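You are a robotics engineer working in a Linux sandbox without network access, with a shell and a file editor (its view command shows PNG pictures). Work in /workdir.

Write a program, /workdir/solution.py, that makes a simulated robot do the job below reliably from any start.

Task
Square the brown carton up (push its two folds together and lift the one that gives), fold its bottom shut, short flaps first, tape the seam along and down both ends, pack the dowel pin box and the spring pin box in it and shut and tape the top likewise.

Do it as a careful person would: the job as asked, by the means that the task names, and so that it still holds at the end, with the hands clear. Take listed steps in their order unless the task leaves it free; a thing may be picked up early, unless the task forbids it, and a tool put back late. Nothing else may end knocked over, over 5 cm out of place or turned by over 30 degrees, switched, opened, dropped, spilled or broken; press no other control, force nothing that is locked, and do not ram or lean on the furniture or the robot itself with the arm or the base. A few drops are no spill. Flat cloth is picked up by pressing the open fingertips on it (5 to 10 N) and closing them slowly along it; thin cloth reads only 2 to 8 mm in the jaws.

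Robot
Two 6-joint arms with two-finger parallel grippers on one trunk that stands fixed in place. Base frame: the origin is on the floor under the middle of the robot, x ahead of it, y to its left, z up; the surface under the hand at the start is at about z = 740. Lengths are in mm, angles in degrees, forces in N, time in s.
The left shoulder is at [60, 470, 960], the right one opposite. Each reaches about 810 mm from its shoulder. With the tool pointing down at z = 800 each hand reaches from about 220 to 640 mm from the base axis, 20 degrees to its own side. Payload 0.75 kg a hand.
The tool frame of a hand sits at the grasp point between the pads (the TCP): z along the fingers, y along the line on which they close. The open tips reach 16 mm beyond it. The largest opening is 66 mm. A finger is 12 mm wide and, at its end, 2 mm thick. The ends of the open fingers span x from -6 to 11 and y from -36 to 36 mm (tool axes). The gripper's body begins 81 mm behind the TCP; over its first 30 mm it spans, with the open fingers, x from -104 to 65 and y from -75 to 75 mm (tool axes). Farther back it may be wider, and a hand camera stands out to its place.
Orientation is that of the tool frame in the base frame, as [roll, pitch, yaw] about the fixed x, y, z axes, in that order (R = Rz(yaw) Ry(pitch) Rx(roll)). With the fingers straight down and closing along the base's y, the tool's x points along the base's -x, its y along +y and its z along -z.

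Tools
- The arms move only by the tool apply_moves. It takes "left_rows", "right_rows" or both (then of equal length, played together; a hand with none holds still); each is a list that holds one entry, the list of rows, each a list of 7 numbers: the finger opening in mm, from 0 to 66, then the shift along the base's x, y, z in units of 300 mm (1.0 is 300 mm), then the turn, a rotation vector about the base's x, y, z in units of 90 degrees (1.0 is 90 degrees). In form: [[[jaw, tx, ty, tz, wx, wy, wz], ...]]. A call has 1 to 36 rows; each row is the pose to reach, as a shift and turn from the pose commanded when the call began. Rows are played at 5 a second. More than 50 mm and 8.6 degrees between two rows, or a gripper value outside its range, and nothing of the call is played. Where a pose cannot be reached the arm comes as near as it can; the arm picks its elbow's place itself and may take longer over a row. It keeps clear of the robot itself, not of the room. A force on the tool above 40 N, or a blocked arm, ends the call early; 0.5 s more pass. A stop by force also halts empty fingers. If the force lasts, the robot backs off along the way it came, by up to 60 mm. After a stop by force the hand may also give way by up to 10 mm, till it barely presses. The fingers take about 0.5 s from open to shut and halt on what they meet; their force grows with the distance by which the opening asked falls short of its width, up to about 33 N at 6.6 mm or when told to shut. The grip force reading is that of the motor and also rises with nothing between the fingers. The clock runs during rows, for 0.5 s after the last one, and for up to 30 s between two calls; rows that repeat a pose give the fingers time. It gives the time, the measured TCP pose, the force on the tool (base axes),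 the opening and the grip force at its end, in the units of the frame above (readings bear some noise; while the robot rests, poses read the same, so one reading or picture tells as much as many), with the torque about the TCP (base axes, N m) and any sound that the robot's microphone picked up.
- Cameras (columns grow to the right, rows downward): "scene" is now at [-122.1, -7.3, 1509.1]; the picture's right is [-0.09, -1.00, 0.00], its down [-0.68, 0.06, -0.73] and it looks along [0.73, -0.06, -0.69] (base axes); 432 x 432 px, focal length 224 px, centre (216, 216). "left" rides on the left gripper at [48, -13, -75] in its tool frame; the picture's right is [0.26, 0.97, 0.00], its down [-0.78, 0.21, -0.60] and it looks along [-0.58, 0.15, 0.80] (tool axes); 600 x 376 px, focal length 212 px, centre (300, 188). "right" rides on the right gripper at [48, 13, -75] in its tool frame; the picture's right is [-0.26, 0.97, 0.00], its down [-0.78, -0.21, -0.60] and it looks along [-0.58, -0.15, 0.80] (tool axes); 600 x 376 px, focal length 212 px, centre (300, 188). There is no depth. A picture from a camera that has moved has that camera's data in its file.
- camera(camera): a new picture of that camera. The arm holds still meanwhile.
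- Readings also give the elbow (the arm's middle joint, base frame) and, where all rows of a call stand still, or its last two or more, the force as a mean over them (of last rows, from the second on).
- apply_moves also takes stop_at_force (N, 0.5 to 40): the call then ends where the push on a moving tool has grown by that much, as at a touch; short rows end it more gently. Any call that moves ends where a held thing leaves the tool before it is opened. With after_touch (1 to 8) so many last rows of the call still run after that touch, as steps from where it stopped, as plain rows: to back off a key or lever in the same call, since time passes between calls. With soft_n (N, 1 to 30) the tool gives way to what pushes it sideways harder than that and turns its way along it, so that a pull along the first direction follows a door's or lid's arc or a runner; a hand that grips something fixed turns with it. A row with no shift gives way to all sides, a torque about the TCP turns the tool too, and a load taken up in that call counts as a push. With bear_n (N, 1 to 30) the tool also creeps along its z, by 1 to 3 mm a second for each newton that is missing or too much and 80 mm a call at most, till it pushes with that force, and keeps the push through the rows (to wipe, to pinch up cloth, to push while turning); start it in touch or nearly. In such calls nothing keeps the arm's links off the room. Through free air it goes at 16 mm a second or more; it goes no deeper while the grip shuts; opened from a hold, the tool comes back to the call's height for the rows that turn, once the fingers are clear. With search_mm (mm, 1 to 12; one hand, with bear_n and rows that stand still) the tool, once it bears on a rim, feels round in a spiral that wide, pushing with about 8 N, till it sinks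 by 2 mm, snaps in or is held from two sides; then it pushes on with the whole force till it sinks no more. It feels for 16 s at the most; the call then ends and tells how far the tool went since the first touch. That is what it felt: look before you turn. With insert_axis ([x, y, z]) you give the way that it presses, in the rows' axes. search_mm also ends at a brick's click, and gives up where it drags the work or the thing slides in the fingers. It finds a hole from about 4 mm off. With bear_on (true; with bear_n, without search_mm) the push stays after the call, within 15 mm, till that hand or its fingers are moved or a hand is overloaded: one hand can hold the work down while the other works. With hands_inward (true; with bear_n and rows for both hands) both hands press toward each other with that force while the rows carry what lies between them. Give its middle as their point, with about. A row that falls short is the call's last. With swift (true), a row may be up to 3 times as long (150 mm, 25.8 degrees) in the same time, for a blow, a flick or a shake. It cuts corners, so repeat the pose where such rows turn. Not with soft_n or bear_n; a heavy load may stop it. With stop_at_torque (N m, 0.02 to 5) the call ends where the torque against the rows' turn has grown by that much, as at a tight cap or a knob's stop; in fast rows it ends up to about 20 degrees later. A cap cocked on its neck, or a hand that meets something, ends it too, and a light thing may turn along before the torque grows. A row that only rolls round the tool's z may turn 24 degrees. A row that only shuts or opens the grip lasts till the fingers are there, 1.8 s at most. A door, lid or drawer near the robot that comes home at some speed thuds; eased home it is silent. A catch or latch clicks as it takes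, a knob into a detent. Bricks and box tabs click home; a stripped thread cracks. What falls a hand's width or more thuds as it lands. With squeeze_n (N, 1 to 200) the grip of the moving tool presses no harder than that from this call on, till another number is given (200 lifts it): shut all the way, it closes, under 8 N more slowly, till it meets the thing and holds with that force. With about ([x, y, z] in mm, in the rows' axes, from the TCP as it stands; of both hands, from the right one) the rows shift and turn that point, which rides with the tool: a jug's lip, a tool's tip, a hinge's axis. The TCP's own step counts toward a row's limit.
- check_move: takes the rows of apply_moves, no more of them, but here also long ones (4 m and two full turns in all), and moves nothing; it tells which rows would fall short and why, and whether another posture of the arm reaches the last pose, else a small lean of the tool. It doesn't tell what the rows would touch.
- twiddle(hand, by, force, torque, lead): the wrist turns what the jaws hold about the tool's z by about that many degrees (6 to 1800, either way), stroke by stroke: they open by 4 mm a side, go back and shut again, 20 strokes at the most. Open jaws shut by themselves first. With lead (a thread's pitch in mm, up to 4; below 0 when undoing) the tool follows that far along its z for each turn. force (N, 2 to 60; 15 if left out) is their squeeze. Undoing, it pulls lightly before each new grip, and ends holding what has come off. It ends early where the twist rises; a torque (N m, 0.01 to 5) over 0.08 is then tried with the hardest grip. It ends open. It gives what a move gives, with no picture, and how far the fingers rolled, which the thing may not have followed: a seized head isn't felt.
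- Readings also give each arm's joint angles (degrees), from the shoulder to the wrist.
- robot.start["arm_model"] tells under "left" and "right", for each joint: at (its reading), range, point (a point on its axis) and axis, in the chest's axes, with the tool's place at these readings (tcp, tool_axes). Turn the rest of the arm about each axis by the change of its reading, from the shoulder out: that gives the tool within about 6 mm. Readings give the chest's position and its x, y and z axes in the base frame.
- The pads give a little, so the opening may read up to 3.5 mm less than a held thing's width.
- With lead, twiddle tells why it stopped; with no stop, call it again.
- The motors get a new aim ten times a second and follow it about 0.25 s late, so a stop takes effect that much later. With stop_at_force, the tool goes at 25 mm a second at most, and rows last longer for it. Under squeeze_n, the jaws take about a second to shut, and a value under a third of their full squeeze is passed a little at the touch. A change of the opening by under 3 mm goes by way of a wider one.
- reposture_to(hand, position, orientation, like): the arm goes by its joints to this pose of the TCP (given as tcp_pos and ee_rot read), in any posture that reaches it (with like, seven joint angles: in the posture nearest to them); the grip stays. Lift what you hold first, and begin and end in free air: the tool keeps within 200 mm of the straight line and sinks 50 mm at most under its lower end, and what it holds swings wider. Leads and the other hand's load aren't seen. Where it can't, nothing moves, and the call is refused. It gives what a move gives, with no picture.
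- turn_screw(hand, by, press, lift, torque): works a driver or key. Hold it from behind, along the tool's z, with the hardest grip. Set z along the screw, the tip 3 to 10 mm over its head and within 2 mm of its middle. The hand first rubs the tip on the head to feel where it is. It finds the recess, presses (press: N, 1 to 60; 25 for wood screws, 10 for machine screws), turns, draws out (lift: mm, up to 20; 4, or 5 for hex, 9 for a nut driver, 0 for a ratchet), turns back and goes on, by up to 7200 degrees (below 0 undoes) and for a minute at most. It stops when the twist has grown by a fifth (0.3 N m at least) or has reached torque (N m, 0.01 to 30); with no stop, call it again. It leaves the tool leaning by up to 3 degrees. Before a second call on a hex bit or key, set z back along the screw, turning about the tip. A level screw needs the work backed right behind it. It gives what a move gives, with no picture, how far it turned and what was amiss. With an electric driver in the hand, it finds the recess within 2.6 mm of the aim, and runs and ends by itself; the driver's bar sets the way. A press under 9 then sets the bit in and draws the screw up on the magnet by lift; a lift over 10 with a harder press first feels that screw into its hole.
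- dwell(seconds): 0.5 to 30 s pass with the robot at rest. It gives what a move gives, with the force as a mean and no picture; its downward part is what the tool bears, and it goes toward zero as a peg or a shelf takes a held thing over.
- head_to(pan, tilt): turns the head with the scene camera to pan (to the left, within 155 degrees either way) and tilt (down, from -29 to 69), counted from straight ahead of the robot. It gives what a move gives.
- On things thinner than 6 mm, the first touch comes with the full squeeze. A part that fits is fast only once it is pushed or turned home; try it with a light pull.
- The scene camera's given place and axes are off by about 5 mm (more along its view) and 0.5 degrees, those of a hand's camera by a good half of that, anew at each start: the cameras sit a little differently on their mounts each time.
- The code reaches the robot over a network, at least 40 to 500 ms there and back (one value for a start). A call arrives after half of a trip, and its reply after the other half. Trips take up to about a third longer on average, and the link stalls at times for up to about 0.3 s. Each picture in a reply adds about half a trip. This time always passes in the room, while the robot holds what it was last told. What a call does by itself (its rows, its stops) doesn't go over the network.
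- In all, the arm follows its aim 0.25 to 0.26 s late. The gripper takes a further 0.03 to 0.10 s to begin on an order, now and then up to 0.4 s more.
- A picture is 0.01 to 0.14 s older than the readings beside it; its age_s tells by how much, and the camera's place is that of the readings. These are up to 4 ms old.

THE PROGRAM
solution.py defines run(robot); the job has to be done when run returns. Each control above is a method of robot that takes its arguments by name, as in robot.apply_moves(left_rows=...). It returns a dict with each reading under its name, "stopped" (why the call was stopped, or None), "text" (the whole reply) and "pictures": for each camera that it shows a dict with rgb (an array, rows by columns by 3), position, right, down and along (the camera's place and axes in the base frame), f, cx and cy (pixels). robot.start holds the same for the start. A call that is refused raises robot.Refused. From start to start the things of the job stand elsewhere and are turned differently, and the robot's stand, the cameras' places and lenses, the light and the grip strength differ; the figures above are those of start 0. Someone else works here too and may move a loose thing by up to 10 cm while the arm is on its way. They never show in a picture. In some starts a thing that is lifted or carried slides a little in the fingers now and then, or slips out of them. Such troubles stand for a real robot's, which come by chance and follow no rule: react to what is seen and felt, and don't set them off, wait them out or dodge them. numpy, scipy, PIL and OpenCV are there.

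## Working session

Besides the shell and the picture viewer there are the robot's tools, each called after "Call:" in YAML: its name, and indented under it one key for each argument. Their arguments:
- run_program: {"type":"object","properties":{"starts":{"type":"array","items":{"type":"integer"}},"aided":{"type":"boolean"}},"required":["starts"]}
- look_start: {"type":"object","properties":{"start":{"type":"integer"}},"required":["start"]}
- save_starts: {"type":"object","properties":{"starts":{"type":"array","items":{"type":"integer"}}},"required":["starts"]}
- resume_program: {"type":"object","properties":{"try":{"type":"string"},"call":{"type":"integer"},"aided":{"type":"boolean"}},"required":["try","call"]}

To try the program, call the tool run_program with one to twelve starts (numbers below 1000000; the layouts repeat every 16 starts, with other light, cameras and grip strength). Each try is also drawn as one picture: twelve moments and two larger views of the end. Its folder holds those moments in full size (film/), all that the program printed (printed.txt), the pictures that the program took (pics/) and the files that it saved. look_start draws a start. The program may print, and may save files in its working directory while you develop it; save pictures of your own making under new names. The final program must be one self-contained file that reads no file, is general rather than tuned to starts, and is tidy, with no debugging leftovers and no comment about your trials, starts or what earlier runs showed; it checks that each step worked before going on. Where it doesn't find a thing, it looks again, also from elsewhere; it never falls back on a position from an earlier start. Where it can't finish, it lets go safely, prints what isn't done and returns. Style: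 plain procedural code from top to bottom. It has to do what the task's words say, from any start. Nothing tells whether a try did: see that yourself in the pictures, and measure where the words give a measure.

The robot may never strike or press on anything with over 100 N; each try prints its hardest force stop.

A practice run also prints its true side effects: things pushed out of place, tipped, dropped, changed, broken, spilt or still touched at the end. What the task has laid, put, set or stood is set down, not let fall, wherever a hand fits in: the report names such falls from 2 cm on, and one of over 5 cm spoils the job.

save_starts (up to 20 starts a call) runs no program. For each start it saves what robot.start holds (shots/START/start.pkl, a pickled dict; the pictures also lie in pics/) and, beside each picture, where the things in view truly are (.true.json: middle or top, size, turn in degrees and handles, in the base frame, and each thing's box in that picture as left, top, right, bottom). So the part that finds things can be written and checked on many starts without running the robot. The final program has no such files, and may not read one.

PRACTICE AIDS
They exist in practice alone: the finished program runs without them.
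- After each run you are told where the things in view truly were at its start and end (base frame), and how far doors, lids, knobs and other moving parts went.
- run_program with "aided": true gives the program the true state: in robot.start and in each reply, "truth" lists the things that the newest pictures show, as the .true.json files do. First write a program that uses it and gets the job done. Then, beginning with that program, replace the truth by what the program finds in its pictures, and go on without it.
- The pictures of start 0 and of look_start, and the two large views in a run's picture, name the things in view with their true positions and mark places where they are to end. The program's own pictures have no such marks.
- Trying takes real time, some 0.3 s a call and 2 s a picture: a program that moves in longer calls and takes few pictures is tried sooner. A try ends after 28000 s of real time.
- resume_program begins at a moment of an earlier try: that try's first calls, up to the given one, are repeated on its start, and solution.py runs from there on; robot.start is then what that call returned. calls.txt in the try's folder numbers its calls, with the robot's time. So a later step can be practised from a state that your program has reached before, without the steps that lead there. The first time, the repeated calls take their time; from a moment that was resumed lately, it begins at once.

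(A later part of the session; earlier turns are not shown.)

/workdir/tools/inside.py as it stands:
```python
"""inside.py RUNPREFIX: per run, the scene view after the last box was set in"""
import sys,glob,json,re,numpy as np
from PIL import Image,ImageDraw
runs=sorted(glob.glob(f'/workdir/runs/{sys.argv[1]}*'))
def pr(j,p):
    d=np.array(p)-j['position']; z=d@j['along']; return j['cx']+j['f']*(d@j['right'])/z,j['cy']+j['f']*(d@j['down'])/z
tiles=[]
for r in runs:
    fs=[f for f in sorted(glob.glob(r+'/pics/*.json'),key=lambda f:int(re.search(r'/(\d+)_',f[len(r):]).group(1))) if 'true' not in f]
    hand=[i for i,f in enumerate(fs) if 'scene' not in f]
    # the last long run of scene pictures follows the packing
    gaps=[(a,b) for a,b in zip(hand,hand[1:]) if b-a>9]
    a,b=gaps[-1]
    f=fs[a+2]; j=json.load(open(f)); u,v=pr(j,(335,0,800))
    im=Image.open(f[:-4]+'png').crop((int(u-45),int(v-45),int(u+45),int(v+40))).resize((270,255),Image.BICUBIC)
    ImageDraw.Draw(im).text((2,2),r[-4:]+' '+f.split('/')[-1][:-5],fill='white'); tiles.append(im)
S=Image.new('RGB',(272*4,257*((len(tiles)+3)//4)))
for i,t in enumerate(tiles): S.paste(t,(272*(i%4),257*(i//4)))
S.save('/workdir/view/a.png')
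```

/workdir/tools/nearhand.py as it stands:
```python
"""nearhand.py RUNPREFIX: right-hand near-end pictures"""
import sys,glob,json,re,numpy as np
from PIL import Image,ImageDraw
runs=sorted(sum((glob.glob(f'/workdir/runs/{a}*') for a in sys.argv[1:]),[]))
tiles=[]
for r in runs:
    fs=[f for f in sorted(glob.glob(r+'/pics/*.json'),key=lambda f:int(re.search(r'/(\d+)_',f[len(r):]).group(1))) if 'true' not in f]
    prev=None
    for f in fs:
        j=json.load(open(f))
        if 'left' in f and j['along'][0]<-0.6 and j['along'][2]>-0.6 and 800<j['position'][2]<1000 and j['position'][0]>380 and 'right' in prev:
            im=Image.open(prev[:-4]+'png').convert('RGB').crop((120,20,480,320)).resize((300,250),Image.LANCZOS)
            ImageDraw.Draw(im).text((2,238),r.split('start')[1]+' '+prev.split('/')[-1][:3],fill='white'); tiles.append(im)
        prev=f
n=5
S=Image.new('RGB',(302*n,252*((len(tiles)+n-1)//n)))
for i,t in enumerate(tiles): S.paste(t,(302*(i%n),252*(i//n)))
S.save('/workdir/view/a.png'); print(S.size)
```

Call:
run_program:
  starts: [300008,300009,300010,300011,300012,300013,300014,300015,300016,300017,300018,300019]

```text
start 300008: the program ran to its end; ended at 1294 s after 693 calls; force stops 0; side effects: none; picture: runs/118_start300008/film.png
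truly, at the start (base frame, mm): brown carton middle [372.0, -6.0, 742.0], turned -80.0 degrees; dowel pin box middle [594.0, 82.0, 757.0], turned -163.0 degrees; brown carton inside top [328.0, -14.0, 813.0], turned -80.0 degrees; spring pin box middle [585.0, -167.0, 757.0], turned -99.0 degrees; brown carton left wall middle [367.0, 23.0, 748.0], turned to 2.0 degrees (shut 90.0, open 0.0); red tape gun middle [440.0, 243.0, 769.0], turned 1.0 degrees; brown carton left bottom flap middle [286.0, 9.0, 748.0], turned to 0.0 degrees (shut 90.0, open 0.0); brown carton left top flap middle [448.0, 38.0, 748.0], turned to 0.0 degrees (shut 90.0, open 0.0); brown carton front bottom flap middle [287.0, -22.0, 742.0], turned to 0.0 degrees (shut 90.0, open 0.0); bronze bush middle [502.0, -648.0, 757.0], turned 90.0 degrees; brown carton front top flap middle [457.0, 9.0, 742.0], turned to 0.0 degrees (shut 90.0, open 0.0); short sleeve middle [562.0, -648.0, 763.0], turned 90.0 degrees; feed unit base middle [562.0, -790.0, 803.0], turned -90.0 degrees; brown carton back wall middle [397.0, -144.0, 751.0], turned to 178.0 degrees (shut 90.0, open 0.0); brown carton back bottom flap middle [312.0, -159.0, 751.0], turned to 0.0 degrees (shut 90.0, open 0.0); short sleeve middle [562.0, -932.0, 763.0], turned 90.0 degrees
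truly, at the end (base frame, mm): brown carton left top flap middle [372.0, 54.0, 835.0], turned to 95.8 degrees (shut 90.0, open 0.0); brown carton back top flap middle [297.0, 28.0, 843.0], turned to 90.0 degrees (shut 90.0, open 0.0); brown carton front top flap middle [355.0, -16.0, 843.0], turned to 90.5 degrees (shut 90.0, open 0.0); brown carton left wall middle [395.0, 81.0, 792.0], turned to 87.2 degrees (shut 90.0, open 0.0); brown carton back wall middle [271.0, 52.0, 792.0], turned to 92.8 degrees (shut 90.0, open 0.0); red tape gun middle [441.0, 245.0, 769.0], turned 0.0 degrees; long pillar middle [682.0, -536.0, 792.0], turned 90.0 degrees; brown carton right wall middle [258.0, -69.0, 792.0], turned to 87.2 degrees (shut 90.0, open 0.0)
truly, parts that move: brown carton left wall turns from 90 (shut) to 0 (open) degrees: 2 at the start, 2 to 135 on the way, 87.2 at the end; brown carton left bottom flap turns from 90 (shut) to 0 (open) degrees: 0 at the start, 0 to 164.1 on the way, 89.7 at the end; brown carton left top flap turns from 90 (shut) to 0 (open) degrees: 0 at the start, -40.6 to 161.3 on the way, 95.8 at the end; brown carton front bottom flap turns from 90 (shut) to 0 (open) degrees: 0 at the start, 0 to 90.5 on the way, 90 at the end; brown carton front top flap turns from 90 (shut) to 0 (open) degrees: 0 at the start, -35.4 to 90.5 on the way, 90.5 at the end; brown carton back wall turns from 90 (shut) to 0 (open) degrees: 178 at the start, 45 to 178 on the way, 92.8 at the end; brown carton back bottom flap turns from 90 (shut) to 0 (open) degrees: 0 at the start, -7.2 to 90.5 on the way, 90 at the end; brown carton back top flap turns from 90 (shut) to 0 (open) degrees: 0 at the start, -111.9 to 90.5 on the way, 90 at the end
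The carton is packed, shut and taped.

start 300009: the program ran to its end; ended at 1220 s after 663 calls; force stops 0; side effects: none; picture: runs/118_start300009/film.png
truly, at the start (base frame, mm): dowel pin box middle [655.0, 101.0, 757.0], turned -58.0 degrees; brown carton inside top [383.0, 110.0, 813.0], turned -103.0 degrees; spring pin box middle [597.0, -150.0, 757.0], turned -152.0 degrees; brown carton left bottom flap middle [353.0, 147.0, 748.0], turned to 0.0 degrees (shut 90.0, open 0.0); brown carton front bottom flap middle [342.0, 119.0, 742.0], turned to 0.0 degrees (shut 90.0, open 0.0); brown carton left wall middle [433.0, 129.0, 748.0], turned to 2.0 degrees (shut 90.0, open 0.0); brown carton back bottom flap middle [312.0, -18.0, 751.0], turned to 0.0 degrees (shut 90.0, open 0.0); brown carton back wall middle [396.0, -37.0, 751.0], turned to 178.0 degrees (shut 90.0, open 0.0); brown carton left top flap middle [514.0, 111.0, 748.0], turned to 0.0 degrees (shut 90.0, open 0.0); brown carton back top flap middle [480.0, -56.0, 751.0], turned to 0.0 degrees (shut 90.0, open 0.0); brown carton front top flap middle [511.0, 81.0, 742.0], turned to 0.0 degrees (shut 90.0, open 0.0); red tape gun middle [465.0, 339.0, 769.0], turned 2.0 degrees
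truly, at the end (base frame, mm): brown carton left top flap middle [371.0, 58.0, 836.0], turned to 94.3 degrees (shut 90.0, open 0.0); brown carton back top flap middle [297.0, 32.0, 843.0], turned to 90.0 degrees (shut 90.0, open 0.0); brown carton front top flap middle [355.0, -12.0, 843.0], turned to 90.5 degrees (shut 90.0, open 0.0); brown carton left wall middle [394.0, 86.0, 792.0], turned to 87.6 degrees (shut 90.0, open 0.0); brown carton back wall middle [271.0, 56.0, 792.0], turned to 92.4 degrees (shut 90.0, open 0.0); long pillar middle [732.0, -436.0, 792.0], turned 90.0 degrees; feed roller middle [552.0, -492.0, 759.0], turned 90.0 degrees; roller shaft middle [732.0, -548.0, 815.0], turned 90.0 degrees; red tape gun middle [461.0, 340.0, 769.0], turned -1.0 degrees
truly, parts that move: brown carton left bottom flap turns from 90 (shut) to 0 (open) degrees: 0 at the start, 0 to 161.5 on the way, 89.7 at the end; brown carton front bottom flap turns from 90 (shut) to 0 (open) degrees: 0 at the start, 0 to 90.5 on the way, 90.1 at the end; brown carton left wall turns from 90 (shut) to 0 (open) degrees: 2 at the start, 2 to 135 on the way, 87.6 at the end; brown carton back bottom flap turns from 90 (shut) to 0 (open) degrees: 0 at the start, -5.9 to 90.5 on the way, 90 at the end; brown carton back wall turns from 90 (shut) to 0 (open) degrees: 178 at the start, 45 to 178 on the way, 92.4 at the end; brown carton left top flap turns from 90 (shut) to 0 (open) degrees: 0 at the start, -41.3 to 159.7 on the way, 94.3 at the end; brown carton back top flap turns from 90 (shut) to 0 (open) degrees: 0 at the start, -109.1 to 90.4 on the way, 90 at the end; brown carton front top flap turns from 90 (shut) to 0 (open) degrees: 0 at the start, -36.6 to 90.5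 on the way, 90.5 at the end
The carton is packed, shut and taped.

start 300010: the program ran to its end; ended at 1132 s after 643 calls; force stops 0; side effects: none; picture: runs/118_start300010/film.png
truly, at the start (base frame, mm): brown carton middle [385.0, 67.0, 742.0], turned -79.0 degrees; dowel pin box middle [638.0, 197.0, 757.0], turned 149.0 degrees; brown carton inside top [341.0, 59.0, 813.0], turned -79.0 degrees; spring pin box middle [631.0, 62.0, 757.0], turned -71.0 degrees; brown carton back bottom flap middle [327.0, -87.0, 751.0], turned to 0.0 degrees (shut 90.0, open 0.0); brown carton back wall middle [411.0, -70.0, 751.0], turned to 178.0 degrees (shut 90.0, open 0.0); brown carton back top flap middle [496.0, -54.0, 751.0], turned to 0.0 degrees (shut 90.0, open 0.0); red tape gun middle [430.0, 336.0, 769.0], turned 0.0 degrees; brown carton front bottom flap middle [300.0, 51.0, 742.0], turned to 0.0 degrees (shut 90.0, open 0.0); brown carton left bottom flap middle [298.0, 81.0, 748.0], turned to 0.0 degrees (shut 90.0, open 0.0); brown carton left wall middle [379.0, 97.0, 748.0], turned to 2.0 degrees (shut 90.0, open 0.0); brown carton left top flap middle [460.0, 112.0, 748.0], turned to 0.0 degrees (shut 90.0, open 0.0); brown carton front top flap middle [470.0, 83.0, 742.0], turned to 0.0 degrees (shut 90.0, open 0.0)
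truly, at the end (base frame, mm): brown carton left top flap middle [379.0, 46.0, 838.0], turned to 91.7 degrees (shut 90.0, open 0.0); brown carton back top flap middle [303.0, 25.0, 843.0], turned to 90.1 degrees (shut 90.0, open 0.0); brown carton front top flap middle [357.0, -23.0, 843.0], turned to 90.4 degrees (shut 90.0, open 0.0); brown carton left wall middle [403.0, 72.0, 792.0], turned to 87.3 degrees (shut 90.0, open 0.0); brown carton back wall middle [278.0, 51.0, 792.0], turned to 92.7 degrees (shut 90.0, open 0.0); long pillar middle [682.0, -436.0, 792.0], turned 90.0 degrees; red tape gun middle [424.0, 336.0, 769.0], turned -3.0 degrees; feed roller middle [502.0, -492.0, 759.0], turned 90.0 degrees; kitting board middle [592.0, -492.0, 756.0], turned -90.0 degrees
truly, parts that move: brown carton back bottom flap turns from 90 (shut) to 0 (open) degrees: 0 at the start, -6.3 to 90.5 on the way, 90 at the end; brown carton back wall turns from 90 (shut) to 0 (open) degrees: 178 at the start, 45 to 178 on the way, 92.7 at the end; brown carton back top flap turns from 90 (shut) to 0 (open) degrees: 0 at the start, -103.1 to 90.5 on the way, 90.1 at the end; brown carton front bottom flap turns from 90 (shut) to 0 (open) degrees: 0 at the start, 0 to 90.4 on the way, 90 at the end; brown carton left bottom flap turns from 90 (shut) to 0 (open) degrees: 0 at the start, 0 to 160.9 on the way, 89.7 at the end; brown carton left wall turns from 90 (shut) to 0 (open) degrees: 2 at the start, 2 to 135 on the way, 87.3 at the end; brown carton left top flap turns from 90 (shut) to 0 (open) degrees: 0 at the start, -38.8 to 160.4 on the way, 91.7 at the end; brown carton front top flap turns from 90 (shut) to 0 (open) degrees: 0 at the start, -34.4 to 90.4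 on the way, 90.4 at the end
The carton is packed, shut and taped.

start 300011: the program ran to its end; ended at 1408 s after 719 calls; force stops 0; side effects: none; picture: runs/118_start300011/film.png
truly, at the start (base frame, mm): brown carton middle [399.0, 108.0, 742.0], turned -91.0 degrees; dowel pin box middle [597.0, 185.0, 757.0], turned 27.0 degrees; brown carton inside top [355.0, 109.0, 813.0], turned -91.0 degrees; spring pin box middle [570.0, -1.0, 757.0], turned -54.0 degrees; red tape gun middle [422.0, 395.0, 769.0], turned 4.0 degrees; brown carton back bottom flap middle [311.0, -30.0, 751.0], turned to 0.0 degrees (shut 90.0, open 0.0); brown carton back wall middle [397.0, -32.0, 751.0], turned to 178.0 degrees (shut 90.0, open 0.0); brown carton back top flap middle [484.0, -33.0, 751.0], turned to 0.0 degrees (shut 90.0, open 0.0); brown carton left top flap middle [482.0, 137.0, 748.0], turned to 0.0 degrees (shut 90.0, open 0.0); brown carton left wall middle [400.0, 138.0, 748.0], turned to 2.0 degrees (shut 90.0, open 0.0); brown carton front top flap middle [486.0, 107.0, 742.0], turned to 0.0 degrees (shut 90.0, open 0.0); brown carton left bottom flap middle [317.0, 140.0, 748.0], turned to 0.0 degrees (shut 90.0, open 0.0); brown carton front bottom flap middle [313.0, 109.0, 742.0], turned to 0.0 degrees (shut 90.0, open 0.0); feed roller middle [502.0, -392.0, 759.0], turned 90.0 degrees; feed roller middle [562.0, -392.0, 759.0], turned 90.0 degrees; thumb nut middle [622.0, -336.0, 756.0], turned 90.0 degrees
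truly, at the end (base frame, mm): brown carton left top flap middle [382.0, 44.0, 837.0], turned to 92.9 degrees (shut 90.0, open 0.0); brown carton back top flap middle [307.0, 22.0, 843.0], turned to 89.9 degrees (shut 90.0, open 0.0); brown carton front top flap middle [362.0, -25.0, 843.0], turned to 90.4 degrees (shut 90.0, open 0.0); brown carton left wall middle [406.0, 70.0, 792.0], turned to 87.7 degrees (shut 90.0, open 0.0); roller shaft middle [682.0, -448.0, 815.0], turned 90.0 degrees; long pillar middle [682.0, -336.0, 792.0], turned 90.0 degrees; brown carton back wall middle [281.0, 47.0, 792.0], turned to 92.3 degrees (shut 90.0, open 0.0); feed roller middle [562.0, -392.0, 759.0], turned 90.0 degrees; feed roller middle [502.0, -392.0, 759.0], turned 90.0 degrees; kitting board middle [592.0, -392.0, 756.0], turned -90.0 degrees
truly, parts that move: brown carton back bottom flap turns from 90 (shut) to 0 (open) degrees: 0 at the start, -5.7 to 90.5 on the way, 90 at the end; brown carton back wall turns from 90 (shut) to 0 (open) degrees: 178 at the start, 45 to 178 on the way, 92.3 at the end; brown carton back top flap turns from 90 (shut) to 0 (open) degrees: 0 at the start, -102 to 90.4 on the way, 89.9 at the end; brown carton left top flap turns from 90 (shut) to 0 (open) degrees: 0 at the start, -37.6 to 159.3 on the way, 92.9 at the end; brown carton left wall turns from 90 (shut) to 0 (open) degrees: 2 at the start, 2 to 135 on the way, 87.7 at the end; brown carton front top flap turns from 90 (shut) to 0 (open) degrees: 0 at the start, -34 to 90.5 on the way, 90.4 at the end; brown carton left bottom flap turns from 90 (shut) to 0 (open) degrees: 0 at the start, 0 to 161.2 on the way, 89.7 at the end; brown carton front bottom flap turns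 from 90 (shut) to 0 (open) degrees: 0 at the start, 0 to 90.5 on the way, 90 at the end
Trouble while taping the bottom: stopped in row 14 (left hand): the held thing left the tool; the commanded pose is now the measured one
The carton is packed, shut and taped.

start 300012: the program ran to its end; ended at 1202 s after 630 calls; force stops 0; side effects: none; picture: runs/118_start300012/film.png
truly, at the start (base frame, mm): brown carton middle [359.0, 224.0, 742.0], turned -72.0 degrees; dowel pin box middle [608.0, 69.0, 757.0], turned 130.0 degrees; brown carton inside top [316.0, 210.0, 813.0], turned -72.0 degrees; spring pin box middle [575.0, 235.0, 757.0], turned 94.0 degrees; feed unit base middle [562.0, -590.0, 803.0], turned -90.0 degrees; bronze bush middle [502.0, -732.0, 757.0], turned 90.0 degrees; bronze bush middle [502.0, -448.0, 757.0], turned 90.0 degrees; red tape gun middle [415.0, 439.0, 769.0], turned 2.0 degrees; short sleeve middle [562.0, -732.0, 763.0], turned 90.0 degrees; feed roller middle [502.0, -788.0, 759.0], turned 90.0 degrees; feed roller middle [502.0, -392.0, 759.0], turned 90.0 degrees; feed roller middle [562.0, -788.0, 759.0], turned 90.0 degrees; toothed pulley middle [622.0, -732.0, 755.0], turned 90.0 degrees; bronze bush middle [502.0, -844.0, 757.0], turned 90.0 degrees; bronze bush middle [502.0, -336.0, 757.0], turned 90.0 degrees; brown carton left top flap middle [428.0, 278.0, 748.0], turned to 0.0 degrees (shut 90.0, open 0.0)
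truly, at the end (base frame, mm): brown carton left top flap middle [376.0, 51.0, 839.0], turned to 90.8 degrees (shut 90.0, open 0.0); brown carton back top flap middle [300.0, 30.0, 843.0], turned to 90.0 degrees (shut 90.0, open 0.0); brown carton front top flap middle [354.0, -18.0, 843.0], turned to 90.4 degrees (shut 90.0, open 0.0); brown carton left wall middle [401.0, 76.0, 792.0], turned to 87.4 degrees (shut 90.0, open 0.0); brown carton back wall middle [275.0, 56.0, 792.0], turned to 92.6 degrees (shut 90.0, open 0.0); long pillar middle [682.0, -336.0, 792.0], turned 90.0 degrees; feed roller middle [502.0, -392.0, 759.0], turned 90.0 degrees; kitting board middle [592.0, -392.0, 756.0], turned -90.0 degrees
truly, parts that move: brown carton left top flap turns from 90 (shut) to 0 (open) degrees: 0 at the start, -37.7 to 158.5 on the way, 90.8 at the end; brown carton left wall turns from 90 (shut) to 0 (open) degrees: 2 at the start, 2 to 134.5 on the way, 87.4 at the end; brown carton front top flap turns from 90 (shut) to 0 (open) degrees: 0 at the start, -34.8 to 90.4 on the way, 90.4 at the end; brown carton left bottom flap turns from 90 (shut) to 0 (open) degrees: 0 at the start, 0 to 167 on the way, 89.7 at the end; brown carton front bottom flap turns from 90 (shut) to 0 (open) degrees: 0 at the start, 0 to 90.5 on the way, 90 at the end; brown carton back top flap turns from 90 (shut) to 0 (open) degrees: 0 at the start, -97 to 90.4 on the way, 90 at the end; brown carton back wall turns from 90 (shut) to 0 (open) degrees: 178 at the start, 45.5 to 178 on the way, 92.6 at the end; brown carton back bottom flap turns from 90 (shut) to 0 (open) degrees: 0 at the start, -6.2 to 90.4 on the way, 90 at the end
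The carton is packed, shut and taped.

start 300013: the program ran to its end; ended at 1207 s after 644 calls; force stops 0; side effects: none; picture: runs/118_start300013/film.png
truly, at the start (base frame, mm): dowel pin box middle [599.0, 84.0, 757.0], turned -143.0 degrees; brown carton inside top [295.0, 67.0, 813.0], turned -102.0 degrees; spring pin box middle [577.0, -148.0, 757.0], turned 90.0 degrees; bronze bush middle [502.0, -882.0, 757.0], turned 90.0 degrees; feed unit base middle [562.0, -740.0, 803.0], turned -90.0 degrees; short sleeve middle [562.0, -882.0, 763.0], turned 90.0 degrees; feed roller middle [502.0, -938.0, 759.0], turned 90.0 degrees; bronze bush middle [502.0, -598.0, 757.0], turned 90.0 degrees; red tape gun middle [425.0, 292.0, 769.0], turned 2.0 degrees; brown carton left wall middle [345.0, 87.0, 748.0], turned to 2.0 degrees (shut 90.0, open 0.0); brown carton left top flap middle [425.0, 70.0, 748.0], turned to 0.0 degrees (shut 90.0, open 0.0); brown carton left bottom flap middle [264.0, 104.0, 748.0], turned to 0.0 degrees (shut 90.0, open 0.0); short sleeve middle [562.0, -598.0, 763.0], turned 90.0 degrees; toothed pulley middle [622.0, -882.0, 755.0], turned 90.0 degrees; bronze bush middle [502.0, -994.0, 757.0], turned 90.0 degrees; brown carton front top flap middle [423.0, 40.0, 742.0], turned to 0.0 degrees (shut 90.0, open 0.0)
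truly, at the end (base frame, mm): brown carton left top flap middle [383.0, 43.0, 839.0], turned to 90.0 degrees (shut 90.0, open 0.0); brown carton back top flap middle [308.0, 21.0, 843.0], turned to 90.0 degrees (shut 90.0, open 0.0); brown carton front top flap middle [362.0, -27.0, 843.0], turned to 90.3 degrees (shut 90.0, open 0.0); brown carton left wall middle [407.0, 68.0, 792.0], turned to 87.9 degrees (shut 90.0, open 0.0); brown carton back wall middle [283.0, 47.0, 792.0], turned to 92.1 degrees (shut 90.0, open 0.0); brown carton right top flap middle [286.0, -48.0, 839.0], turned to 90.1 degrees (shut 90.0, open 0.0); red tape gun middle [417.0, 297.0, 769.0], turned 3.0 degrees; long pillar middle [682.0, -486.0, 792.0], turned 90.0 degrees; thumb nut middle [622.0, -486.0, 756.0], turned 90.0 degrees
truly, parts that move: brown carton left wall turns from 90 (shut) to 0 (open) degrees: 2 at the start, 2 to 135 on the way, 87.9 at the end; brown carton left top flap turns from 90 (shut) to 0 (open) degrees: 0 at the start, -35.2 to 150.1 on the way, 90 at the end; brown carton left bottom flap turns from 90 (shut) to 0 (open) degrees: 0 at the start, 0 to 155 on the way, 89.7 at the end; brown carton front top flap turns from 90 (shut) to 0 (open) degrees: 0 at the start, -33.5 to 90.4 on the way, 90.3 at the end; brown carton front bottom flap turns from 90 (shut) to 0 (open) degrees: 0 at the start, 0 to 90.4 on the way, 90 at the end; brown carton back top flap turns from 90 (shut) to 0 (open) degrees: 0 at the start, -96.2 to 90.4 on the way, 90 at the end; brown carton back wall turns from 90 (shut) to 0 (open) degrees: 178 at the start, 45 to 178 on the way, 92.1 at the end; brown carton back bottom flap turns from 90 (shut) to 0 (open) degrees: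 0 at the start, -6.9 to 90.5 on the way, 90 at the end
The carton is packed, shut and taped.

start 300014: the program ran to its end; ended at 1281 s after 663 calls; force stops 0; side effects: none; picture: runs/118_start300014/film.png
truly, at the start (base frame, mm): dowel pin box middle [625.0, 68.0, 757.0], turned -4.0 degrees; brown carton inside top [361.0, 162.0, 813.0], turned -99.0 degrees; spring pin box middle [610.0, -81.0, 757.0], turned 18.0 degrees; brown carton left bottom flap middle [328.0, 197.0, 748.0], turned to 0.0 degrees (shut 90.0, open 0.0); brown carton left wall middle [410.0, 185.0, 748.0], turned to 2.0 degrees (shut 90.0, open 0.0); bronze bush middle [502.0, -548.0, 757.0], turned 90.0 degrees; brown carton front bottom flap middle [320.0, 168.0, 742.0], turned to 0.0 degrees (shut 90.0, open 0.0); feed unit base middle [562.0, -690.0, 803.0], turned -90.0 degrees; red tape gun middle [428.0, 344.0, 769.0], turned 1.0 degrees; brown carton left top flap middle [491.0, 172.0, 748.0], turned to 0.0 degrees (shut 90.0, open 0.0); feed roller middle [502.0, -492.0, 759.0], turned 90.0 degrees; short sleeve middle [562.0, -548.0, 763.0], turned 90.0 degrees; brown carton front top flap middle [490.0, 142.0, 742.0], turned to 0.0 degrees (shut 90.0, open 0.0); short sleeve middle [562.0, -832.0, 763.0], turned 90.0 degrees; brown carton back bottom flap middle [299.0, 29.0, 751.0], turned to 0.0 degrees (shut 90.0, open 0.0); brown carton back wall middle [384.0, 17.0, 751.0], turned to 178.0 degrees (shut 90.0, open 0.0)
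truly, at the end (base frame, mm): brown carton left top flap middle [379.0, 47.0, 838.0], turned to 91.6 degrees (shut 90.0, open 0.0); brown carton back top flap middle [303.0, 26.0, 843.0], turned to 89.9 degrees (shut 90.0, open 0.0); brown carton front top flap middle [357.0, -23.0, 843.0], turned to 90.4 degrees (shut 90.0, open 0.0); brown carton left wall middle [403.0, 73.0, 792.0], turned to 88.0 degrees (shut 90.0, open 0.0); brown carton back wall middle [279.0, 52.0, 792.0], turned to 92.0 degrees (shut 90.0, open 0.0); long pillar middle [682.0, -436.0, 792.0], turned 90.0 degrees; brown carton right top flap middle [282.0, -43.0, 839.0], turned to 90.6 degrees (shut 90.0, open 0.0); roller shaft middle [682.0, -548.0, 815.0], turned 90.0 degrees; thumb nut middle [622.0, -436.0, 756.0], turned 90.0 degrees; feed roller middle [562.0, -492.0, 759.0], turned 90.0 degrees; red tape gun middle [425.0, 350.0, 769.0], turned -1.0 degrees; feed roller middle [502.0, -492.0, 759.0], turned 90.0 degrees
truly, parts that move: brown carton left bottom flap turns from 90 (shut) to 0 (open) degrees: 0 at the start, 0 to 166.2 on the way, 89.7 at the end; brown carton left wall turns from 90 (shut) to 0 (open) degrees: 2 at the start, 2 to 135 on the way, 88 at the end; brown carton front bottom flap turns from 90 (shut) to 0 (open) degrees: 0 at the start, 0 to 90.5 on the way, 90 at the end; brown carton left top flap turns from 90 (shut) to 0 (open) degrees: 0 at the start, -34 to 159 on the way, 91.6 at the end; brown carton front top flap turns from 90 (shut) to 0 (open) degrees: 0 at the start, -32.5 to 90.4 on the way, 90.4 at the end; brown carton back bottom flap turns from 90 (shut) to 0 (open) degrees: 0 at the start, -7.8 to 90.4 on the way, 90 at the end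; brown carton back wall turns from 90 (shut) to 0 (open) degrees: 178 at the start, 45 to 178 on the way, 92 at the end; brown carton back top flap turns from 90 (shut) to 0 (open) degrees: 0 at the start, -97.1 to 90.4 on the way, 89.9 at the end
The carton is packed, shut and taped.

start 300015: the program ran to its end; ended at 1434 s after 691 calls; force stops 0; side effects: none; picture: runs/118_start300015/film.png
truly, at the start (base frame, mm): dowel pin box middle [588.0, 194.0, 757.0], turned -9.0 degrees; brown carton inside top [343.0, 121.0, 813.0], turned -56.0 degrees; spring pin box middle [557.0, -144.0, 757.0], turned 173.0 degrees; brown carton left top flap middle [432.0, 217.0, 748.0], turned to 0.0 degrees (shut 90.0, open 0.0); brown carton left wall middle [363.0, 171.0, 748.0], turned to 2.0 degrees (shut 90.0, open 0.0); brown carton front top flap middle [452.0, 194.0, 742.0], turned to 0.0 degrees (shut 90.0, open 0.0); red tape gun middle [452.0, 336.0, 769.0], turned -1.0 degrees; brown carton left bottom flap middle [295.0, 125.0, 748.0], turned to 0.0 degrees (shut 90.0, open 0.0); brown carton front bottom flap middle [308.0, 98.0, 742.0], turned to 0.0 degrees (shut 90.0, open 0.0); brown carton back top flap middle [530.0, 78.0, 751.0], turned to 0.0 degrees (shut 90.0, open 0.0); brown carton back wall middle [458.0, 30.0, 751.0], turned to 178.0 degrees (shut 90.0, open 0.0); feed unit base middle [562.0, -690.0, 803.0], turned -90.0 degrees; brown carton back bottom flap middle [386.0, -18.0, 751.0], turned to 0.0 degrees (shut 90.0, open 0.0); feed roller middle [502.0, -492.0, 759.0], turned 90.0 degrees; short sleeve middle [562.0, -548.0, 763.0], turned 90.0 degrees; feed roller middle [562.0, -492.0, 759.0], turned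 90.0 degrees
truly, at the end (base frame, mm): brown carton left top flap middle [371.0, 61.0, 839.0], turned to 90.6 degrees (shut 90.0, open 0.0); brown carton back top flap middle [297.0, 34.0, 843.0], turned to 90.0 degrees (shut 90.0, open 0.0); brown carton front top flap middle [356.0, -9.0, 843.0], turned to 90.4 degrees (shut 90.0, open 0.0); brown carton left wall middle [393.0, 89.0, 792.0], turned to 87.2 degrees (shut 90.0, open 0.0); brown carton right top flap middle [281.0, -36.0, 838.0], turned to 92.0 degrees (shut 90.0, open 0.0); brown carton back wall middle [270.0, 57.0, 792.0], turned to 92.8 degrees (shut 90.0, open 0.0); long pillar middle [682.0, -436.0, 792.0], turned 90.0 degrees; roller shaft middle [682.0, -548.0, 815.0], turned 90.0 degrees; feed roller middle [562.0, -492.0, 759.0], turned 90.0 degrees; feed roller middle [502.0, -492.0, 759.0], turned 90.0 degrees; red tape gun middle [454.0, 349.0, 769.0], turned -1.0 degrees
truly, parts that move: brown carton left top flap turns from 90 (shut) to 0 (open) degrees: 0 at the start, -39.1 to 156.6 on the way, 90.6 at the end; brown carton left wall turns from 90 (shut) to 0 (open) degrees: 2 at the start, 2 to 134.9 on the way, 87.2 at the end; brown carton front top flap turns from 90 (shut) to 0 (open) degrees: 0 at the start, -36 to 90.4 on the way, 90.4 at the end; brown carton left bottom flap turns from 90 (shut) to 0 (open) degrees: 0 at the start, 0 to 163.5 on the way, 89.7 at the end; brown carton front bottom flap turns from 90 (shut) to 0 (open) degrees: 0 at the start, 0 to 90.5 on the way, 90 at the end; brown carton back top flap turns from 90 (shut) to 0 (open) degrees: 0 at the start, -97 to 90.4 on the way, 90 at the end; brown carton back wall turns from 90 (shut) to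 0 (open) degrees: 178 at the start, 45.1 to 178 on the way, 92.8 at the end; brown carton back bottom flap turns from 90 (shut) to 0 (open) degrees: 0 at the start, -6.2 to 90.5 on the way, 90 at the end
The carton is packed, shut and taped.

start 300016: the program ran to its end; ended at 1222 s after 682 calls; force stops 0; side effects: none; picture: runs/118_start300016/film.png
truly, at the start (base frame, mm): dowel pin box middle [597.0, 87.0, 757.0], turned 96.0 degrees; brown carton inside top [357.0, -32.0, 813.0], turned -101.0 degrees; spring pin box middle [580.0, -133.0, 757.0], turned 153.0 degrees; brown carton back wall middle [374.0, -178.0, 751.0], turned to 178.0 degrees (shut 90.0, open 0.0); brown carton back top flap middle [459.0, -194.0, 751.0], turned to 0.0 degrees (shut 90.0, open 0.0); brown carton back bottom flap middle [289.0, -161.0, 751.0], turned to 0.0 degrees (shut 90.0, open 0.0); brown carton front top flap middle [486.0, -57.0, 742.0], turned to 0.0 degrees (shut 90.0, open 0.0); brown carton left bottom flap middle [326.0, 5.0, 748.0], turned to 0.0 degrees (shut 90.0, open 0.0); red tape gun middle [415.0, 239.0, 769.0], turned 2.0 degrees; brown carton left wall middle [407.0, -11.0, 748.0], turned to 2.0 degrees (shut 90.0, open 0.0); brown carton left top flap middle [487.0, -26.0, 748.0], turned to 0.0 degrees (shut 90.0, open 0.0); brown carton front bottom flap middle [316.0, -24.0, 742.0], turned to 0.0 degrees (shut 90.0, open 0.0); bronze bush middle [502.0, -536.0, 757.0], turned 90.0 degrees
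truly, at the end (base frame, mm): brown carton left top flap middle [372.0, 59.0, 839.0], turned to 90.8 degrees (shut 90.0, open 0.0); brown carton back top flap middle [297.0, 33.0, 843.0], turned to 90.0 degrees (shut 90.0, open 0.0); brown carton front top flap middle [355.0, -11.0, 843.0], turned to 90.4 degrees (shut 90.0, open 0.0); brown carton left wall middle [394.0, 87.0, 792.0], turned to 87.2 degrees (shut 90.0, open 0.0); brown carton back wall middle [271.0, 57.0, 792.0], turned to 92.8 degrees (shut 90.0, open 0.0); red tape gun middle [420.0, 242.0, 769.0], turned 1.0 degrees; long pillar middle [682.0, -536.0, 792.0], turned 90.0 degrees
truly, parts that move: brown carton back wall turns from 90 (shut) to 0 (open) degrees: 178 at the start, 45 to 178 on the way, 92.8 at the end; brown carton back top flap turns from 90 (shut) to 0 (open) degrees: 0 at the start, -99.1 to 90.4 on the way, 90 at the end; brown carton back bottom flap turns from 90 (shut) to 0 (open) degrees: 0 at the start, -5.7 to 90.5 on the way, 90 at the end; brown carton front top flap turns from 90 (shut) to 0 (open) degrees: 0 at the start, -37.1 to 90.4 on the way, 90.4 at the end; brown carton left bottom flap turns from 90 (shut) to 0 (open) degrees: 0 at the start, 0 to 156.8 on the way, 89.7 at the end; brown carton left wall turns from 90 (shut) to 0 (open) degrees: 2 at the start, 2 to 135 on the way, 87.2 at the end; brown carton left top flap turns from 90 (shut) to 0 (open) degrees: 0 at the start, -38.4 to 155.5 on the way, 90.8 at the end; brown carton front bottom flap turns from 90 (shut) to 0 (open) degrees: 0 at the start, 0 to 90.4 on the way, 90 at the end
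The carton is packed, shut and taped.

start 300017: the program ran to its end; ended at 1314 s after 750 calls; force stops 0; side effects: none; picture: runs/118_start300017/film.png
truly, at the start (base frame, mm): dowel pin box middle [626.0, -119.0, 757.0], turned 172.0 degrees; brown carton inside top [332.0, -40.0, 813.0], turned -90.0 degrees; spring pin box middle [625.0, -216.0, 757.0], turned -158.0 degrees; red tape gun middle [415.0, 139.0, 769.0], turned 2.0 degrees; brown carton back wall middle [377.0, -180.0, 751.0], turned to 178.0 degrees (shut 90.0, open 0.0); brown carton back bottom flap middle [290.0, -180.0, 751.0], turned to 0.0 degrees (shut 90.0, open 0.0); brown carton left wall middle [377.0, -10.0, 748.0], turned to 2.0 degrees (shut 90.0, open 0.0); brown carton left bottom flap middle [294.0, -10.0, 748.0], turned to 0.0 degrees (shut 90.0, open 0.0); brown carton back top flap middle [463.0, -180.0, 751.0], turned to 0.0 degrees (shut 90.0, open 0.0); brown carton left top flap middle [459.0, -10.0, 748.0], turned to 0.0 degrees (shut 90.0, open 0.0); brown carton front bottom flap middle [290.0, -40.0, 742.0], turned to 0.0 degrees (shut 90.0, open 0.0); brown carton front top flap middle [463.0, -40.0, 742.0], turned to 0.0 degrees (shut 90.0, open 0.0)
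truly, at the end (base frame, mm): brown carton middle [418.0, -99.0, 792.0], turned -95.0 degrees; brown carton front top flap middle [382.0, -96.0, 843.0], turned to 90.3 degrees (shut 90.0, open 0.0); brown carton back top flap middle [309.0, -96.0, 843.0], turned to 89.9 degrees (shut 90.0, open 0.0); red tape gun middle [406.0, 145.0, 769.0], turned 1.0 degrees; brown carton back wall middle [274.0, -93.0, 792.0], turned to 92.8 degrees (shut 90.0, open 0.0); brown carton left wall middle [354.0, 5.0, 792.0], turned to 87.2 degrees (shut 90.0, open 0.0)
truly, parts that move: brown carton back wall turns from 90 (shut) to 0 (open) degrees: 178 at the start, 45 to 178 on the way, 92.8 at the end; brown carton back bottom flap turns from 90 (shut) to 0 (open) degrees: 0 at the start, -7.5 to 90.5 on the way, 90 at the end; brown carton left wall turns from 90 (shut) to 0 (open) degrees: 2 at the start, 2 to 135 on the way, 87.2 at the end; brown carton left bottom flap turns from 90 (shut) to 0 (open) degrees: 0 at the start, 0 to 162 on the way, 89.7 at the end; brown carton back top flap turns from 90 (shut) to 0 (open) degrees: 0 at the start, -97 to 90.4 on the way, 89.9 at the end; brown carton left top flap turns from 90 (shut) to 0 (open) degrees: 0 at the start, -37.3 to 156.1 on the way, 90 at the end; brown carton front bottom flap turns from 90 (shut) to 0 (open) degrees: 0 at the start, 0 to 90.5 on the way, 90 at the end; brown carton front top flap turns from 90 (shut) to 0 (open) degrees: 0 at the start, -34.5 to 90.4 on the way, 90.3 at the end
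The carton is packed, shut and taped.

start 300018: the program ran to its end; ended at 1405 s after 643 calls; force stops 0; side effects: none; picture: runs/118_start300018/film.png
truly, at the start (base frame, mm): brown carton middle [350.0, 57.0, 742.0], turned -98.0 degrees; dowel pin box middle [593.0, 161.0, 757.0], turned 121.0 degrees; brown carton inside top [306.0, 63.0, 813.0], turned -98.0 degrees; spring pin box middle [483.0, -173.0, 757.0], turned 66.0 degrees; brown carton left wall middle [354.0, 87.0, 748.0], turned to 2.0 degrees (shut 90.0, open 0.0); red tape gun middle [415.0, 339.0, 769.0], turned 2.0 degrees; brown carton left bottom flap middle [273.0, 98.0, 748.0], turned to 0.0 degrees (shut 90.0, open 0.0); brown carton left top flap middle [436.0, 75.0, 748.0], turned to 0.0 degrees (shut 90.0, open 0.0); brown carton front bottom flap middle [265.0, 69.0, 742.0], turned to 0.0 degrees (shut 90.0, open 0.0); brown carton front top flap middle [436.0, 45.0, 742.0], turned to 0.0 degrees (shut 90.0, open 0.0); brown carton back wall middle [331.0, -82.0, 751.0], turned to 178.0 degrees (shut 90.0, open 0.0); brown carton back top flap middle [416.0, -94.0, 751.0], turned to 0.0 degrees (shut 90.0, open 0.0); brown carton back bottom flap middle [245.0, -70.0, 751.0], turned to 0.0 degrees (shut 90.0, open 0.0)
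truly, at the end (base frame, mm): brown carton left top flap middle [386.0, 39.0, 839.0], turned to 90.0 degrees (shut 90.0, open 0.0); brown carton back top flap middle [310.0, 19.0, 843.0], turned to 89.9 degrees (shut 90.0, open 0.0); brown carton front top flap middle [364.0, -29.0, 843.0], turned to 90.3 degrees (shut 90.0, open 0.0); brown carton left wall middle [410.0, 65.0, 792.0], turned to 87.2 degrees (shut 90.0, open 0.0); brown carton back wall middle [285.0, 45.0, 792.0], turned to 92.8 degrees (shut 90.0, open 0.0); brown carton right top flap middle [288.0, -50.0, 839.0], turned to 90.2 degrees (shut 90.0, open 0.0); long pillar middle [682.0, -436.0, 792.0], turned 90.0 degrees; roller shaft middle [682.0, -548.0, 815.0], turned 90.0 degrees; thumb nut middle [622.0, -436.0, 756.0], turned 90.0 degrees; red tape gun middle [408.0, 343.0, 769.0], turned 2.0 degrees; feed roller middle [562.0, -492.0, 759.0], turned 90.0 degrees; feed roller middle [502.0, -492.0, 759.0], turned 90.0 degrees
truly, parts that move: brown carton left wall turns from 90 (shut) to 0 (open) degrees: 2 at the start, 2 to 131.7 on the way, 87.2 at the end; brown carton left bottom flap turns from 90 (shut) to 0 (open) degrees: 0 at the start, 0 to 158 on the way, 89.7 at the end; brown carton left top flap turns from 90 (shut) to 0 (open) degrees: 0 at the start, -35 to 158.2 on the way, 90 at the end; brown carton front bottom flap turns from 90 (shut) to 0 (open) degrees: 0 at the start, 0 to 90.4 on the way, 90 at the end; brown carton front top flap turns from 90 (shut) to 0 (open) degrees: 0 at the start, -34.3 to 90.4 on the way, 90.3 at the end; brown carton back wall turns from 90 (shut) to 0 (open) degrees: 178 at the start, 48.3 to 178 on the way, 92.8 at the end; brown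 carton back top flap turns from 90 (shut) to 0 (open) degrees: 0 at the start, -96.9 to 90.4 on the way, 89.9 at the end; brown carton back bottom flap turns from 90 (shut) to 0 (open) degrees: 0 at the start, -6.2 to 90.5 on the way, 90 at the end
The carton is packed, shut and taped.

start 300019: the program ran to its end; ended at 1223 s after 719 calls; force stops 0; side effects: none; picture: runs/118_start300019/film.png
truly, at the start (base frame, mm): dowel pin box middle [632.0, 224.0, 757.0], turned 175.0 degrees; brown carton inside top [360.0, 221.0, 813.0], turned -61.0 degrees; spring pin box middle [548.0, -24.0, 757.0], turned 112.0 degrees; red tape gun middle [410.0, 440.0, 769.0], turned 2.0 degrees; brown carton left wall middle [384.0, 269.0, 748.0], turned to 2.0 degrees (shut 90.0, open 0.0); brown carton left top flap middle [456.0, 310.0, 748.0], turned to 0.0 degrees (shut 90.0, open 0.0); brown carton front top flap middle [474.0, 285.0, 742.0], turned to 0.0 degrees (shut 90.0, open 0.0); brown carton left bottom flap middle [312.0, 229.0, 748.0], turned to 0.0 degrees (shut 90.0, open 0.0); bronze bush middle [502.0, -732.0, 757.0], turned 90.0 degrees; brown carton front bottom flap middle [323.0, 201.0, 742.0], turned to 0.0 degrees (shut 90.0, open 0.0); feed unit base middle [562.0, -590.0, 803.0], turned -90.0 degrees; bronze bush middle [502.0, -448.0, 757.0], turned 90.0 degrees; short sleeve middle [562.0, -732.0, 763.0], turned 90.0 degrees; feed roller middle [502.0, -788.0, 759.0], turned 90.0 degrees; feed roller middle [502.0, -392.0, 759.0], turned 90.0 degrees; brown carton back wall middle [467.0, 121.0, 751.0], turned to 178.0 degrees (shut 90.0, open 0.0)
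truly, at the end (base frame, mm): brown carton left top flap middle [366.0, 61.0, 838.0], turned to 91.2 degrees (shut 90.0, open 0.0); brown carton back top flap middle [291.0, 34.0, 843.0], turned to 90.1 degrees (shut 90.0, open 0.0); brown carton front top flap middle [350.0, -9.0, 843.0], turned to 90.4 degrees (shut 90.0, open 0.0); brown carton left wall middle [388.0, 88.0, 792.0], turned to 87.2 degrees (shut 90.0, open 0.0); roller shaft middle [682.0, -448.0, 815.0], turned 90.0 degrees; long pillar middle [682.0, -336.0, 792.0], turned 90.0 degrees; brown carton right top flap middle [275.0, -36.0, 837.0], turned to 93.2 degrees (shut 90.0, open 0.0); brown carton back wall middle [265.0, 57.0, 792.0], turned to 92.8 degrees (shut 90.0, open 0.0); feed roller middle [562.0, -392.0, 759.0], turned 90.0 degrees; feed roller middle [502.0, -392.0, 759.0], turned 90.0 degrees; kitting board middle [592.0, -392.0, 756.0], turned -90.0 degrees
truly, parts that move: brown carton left wall turns from 90 (shut) to 0 (open) degrees: 2 at the start, 2 to 135 on the way, 87.2 at the end; brown carton left top flap turns from 90 (shut) to 0 (open) degrees: 0 at the start, -37.9 to 157.9 on the way, 91.2 at the end; brown carton front top flap turns from 90 (shut) to 0 (open) degrees: 0 at the start, -39 to 90.4 on the way, 90.4 at the end; brown carton left bottom flap turns from 90 (shut) to 0 (open) degrees: 0 at the start, 0 to 157.6 on the way, 89.7 at the end; brown carton front bottom flap turns from 90 (shut) to 0 (open) degrees: 0 at the start, 0 to 90.4 on the way, 90 at the end; brown carton back wall turns from 90 (shut) to 0 (open) degrees: 178 at the start, 45 to 178 on the way, 92.8 at the end; brown carton back top flap turns from 90 (shut) to 0 (open)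 degrees: 0 at the start, -97 to 90.4 on the way, 90.1 at the end; brown carton back bottom flap turns from 90 (shut) to 0 (open) degrees: 0 at the start, -5 to 90.5 on the way, 90 at the end
The carton is packed, shut and taped.
```

```bash
cd /workdir; python tools/ends.py 118 0 6; cp view/a.png view/b.png; python tools/ends.py 118 6 6; python - <<'E'
from PIL import Image
a,b=Image.open('/workdir/view/b.png'),Image.open('/workdir/view/a.png')
S=Image.new('RGB',(a.width+b.width,a.height)); S.paste(a,(0,0)); S.paste(b,(a.width,0)); S.save('/workdir/view/e118.png')
E
sed -i 's/^n=5/n=6/' tools/nearhand.py; python tools/nearhand.py 118; cp view/a.png view/n118.png; python tools/inside.py 118; cp view/a.png view/i118.png; cmp solution.py runs/118_start300019/solution.py && echo same
```

```text
(950, 1212)
(950, 1212)
(1812, 1008)
same
```

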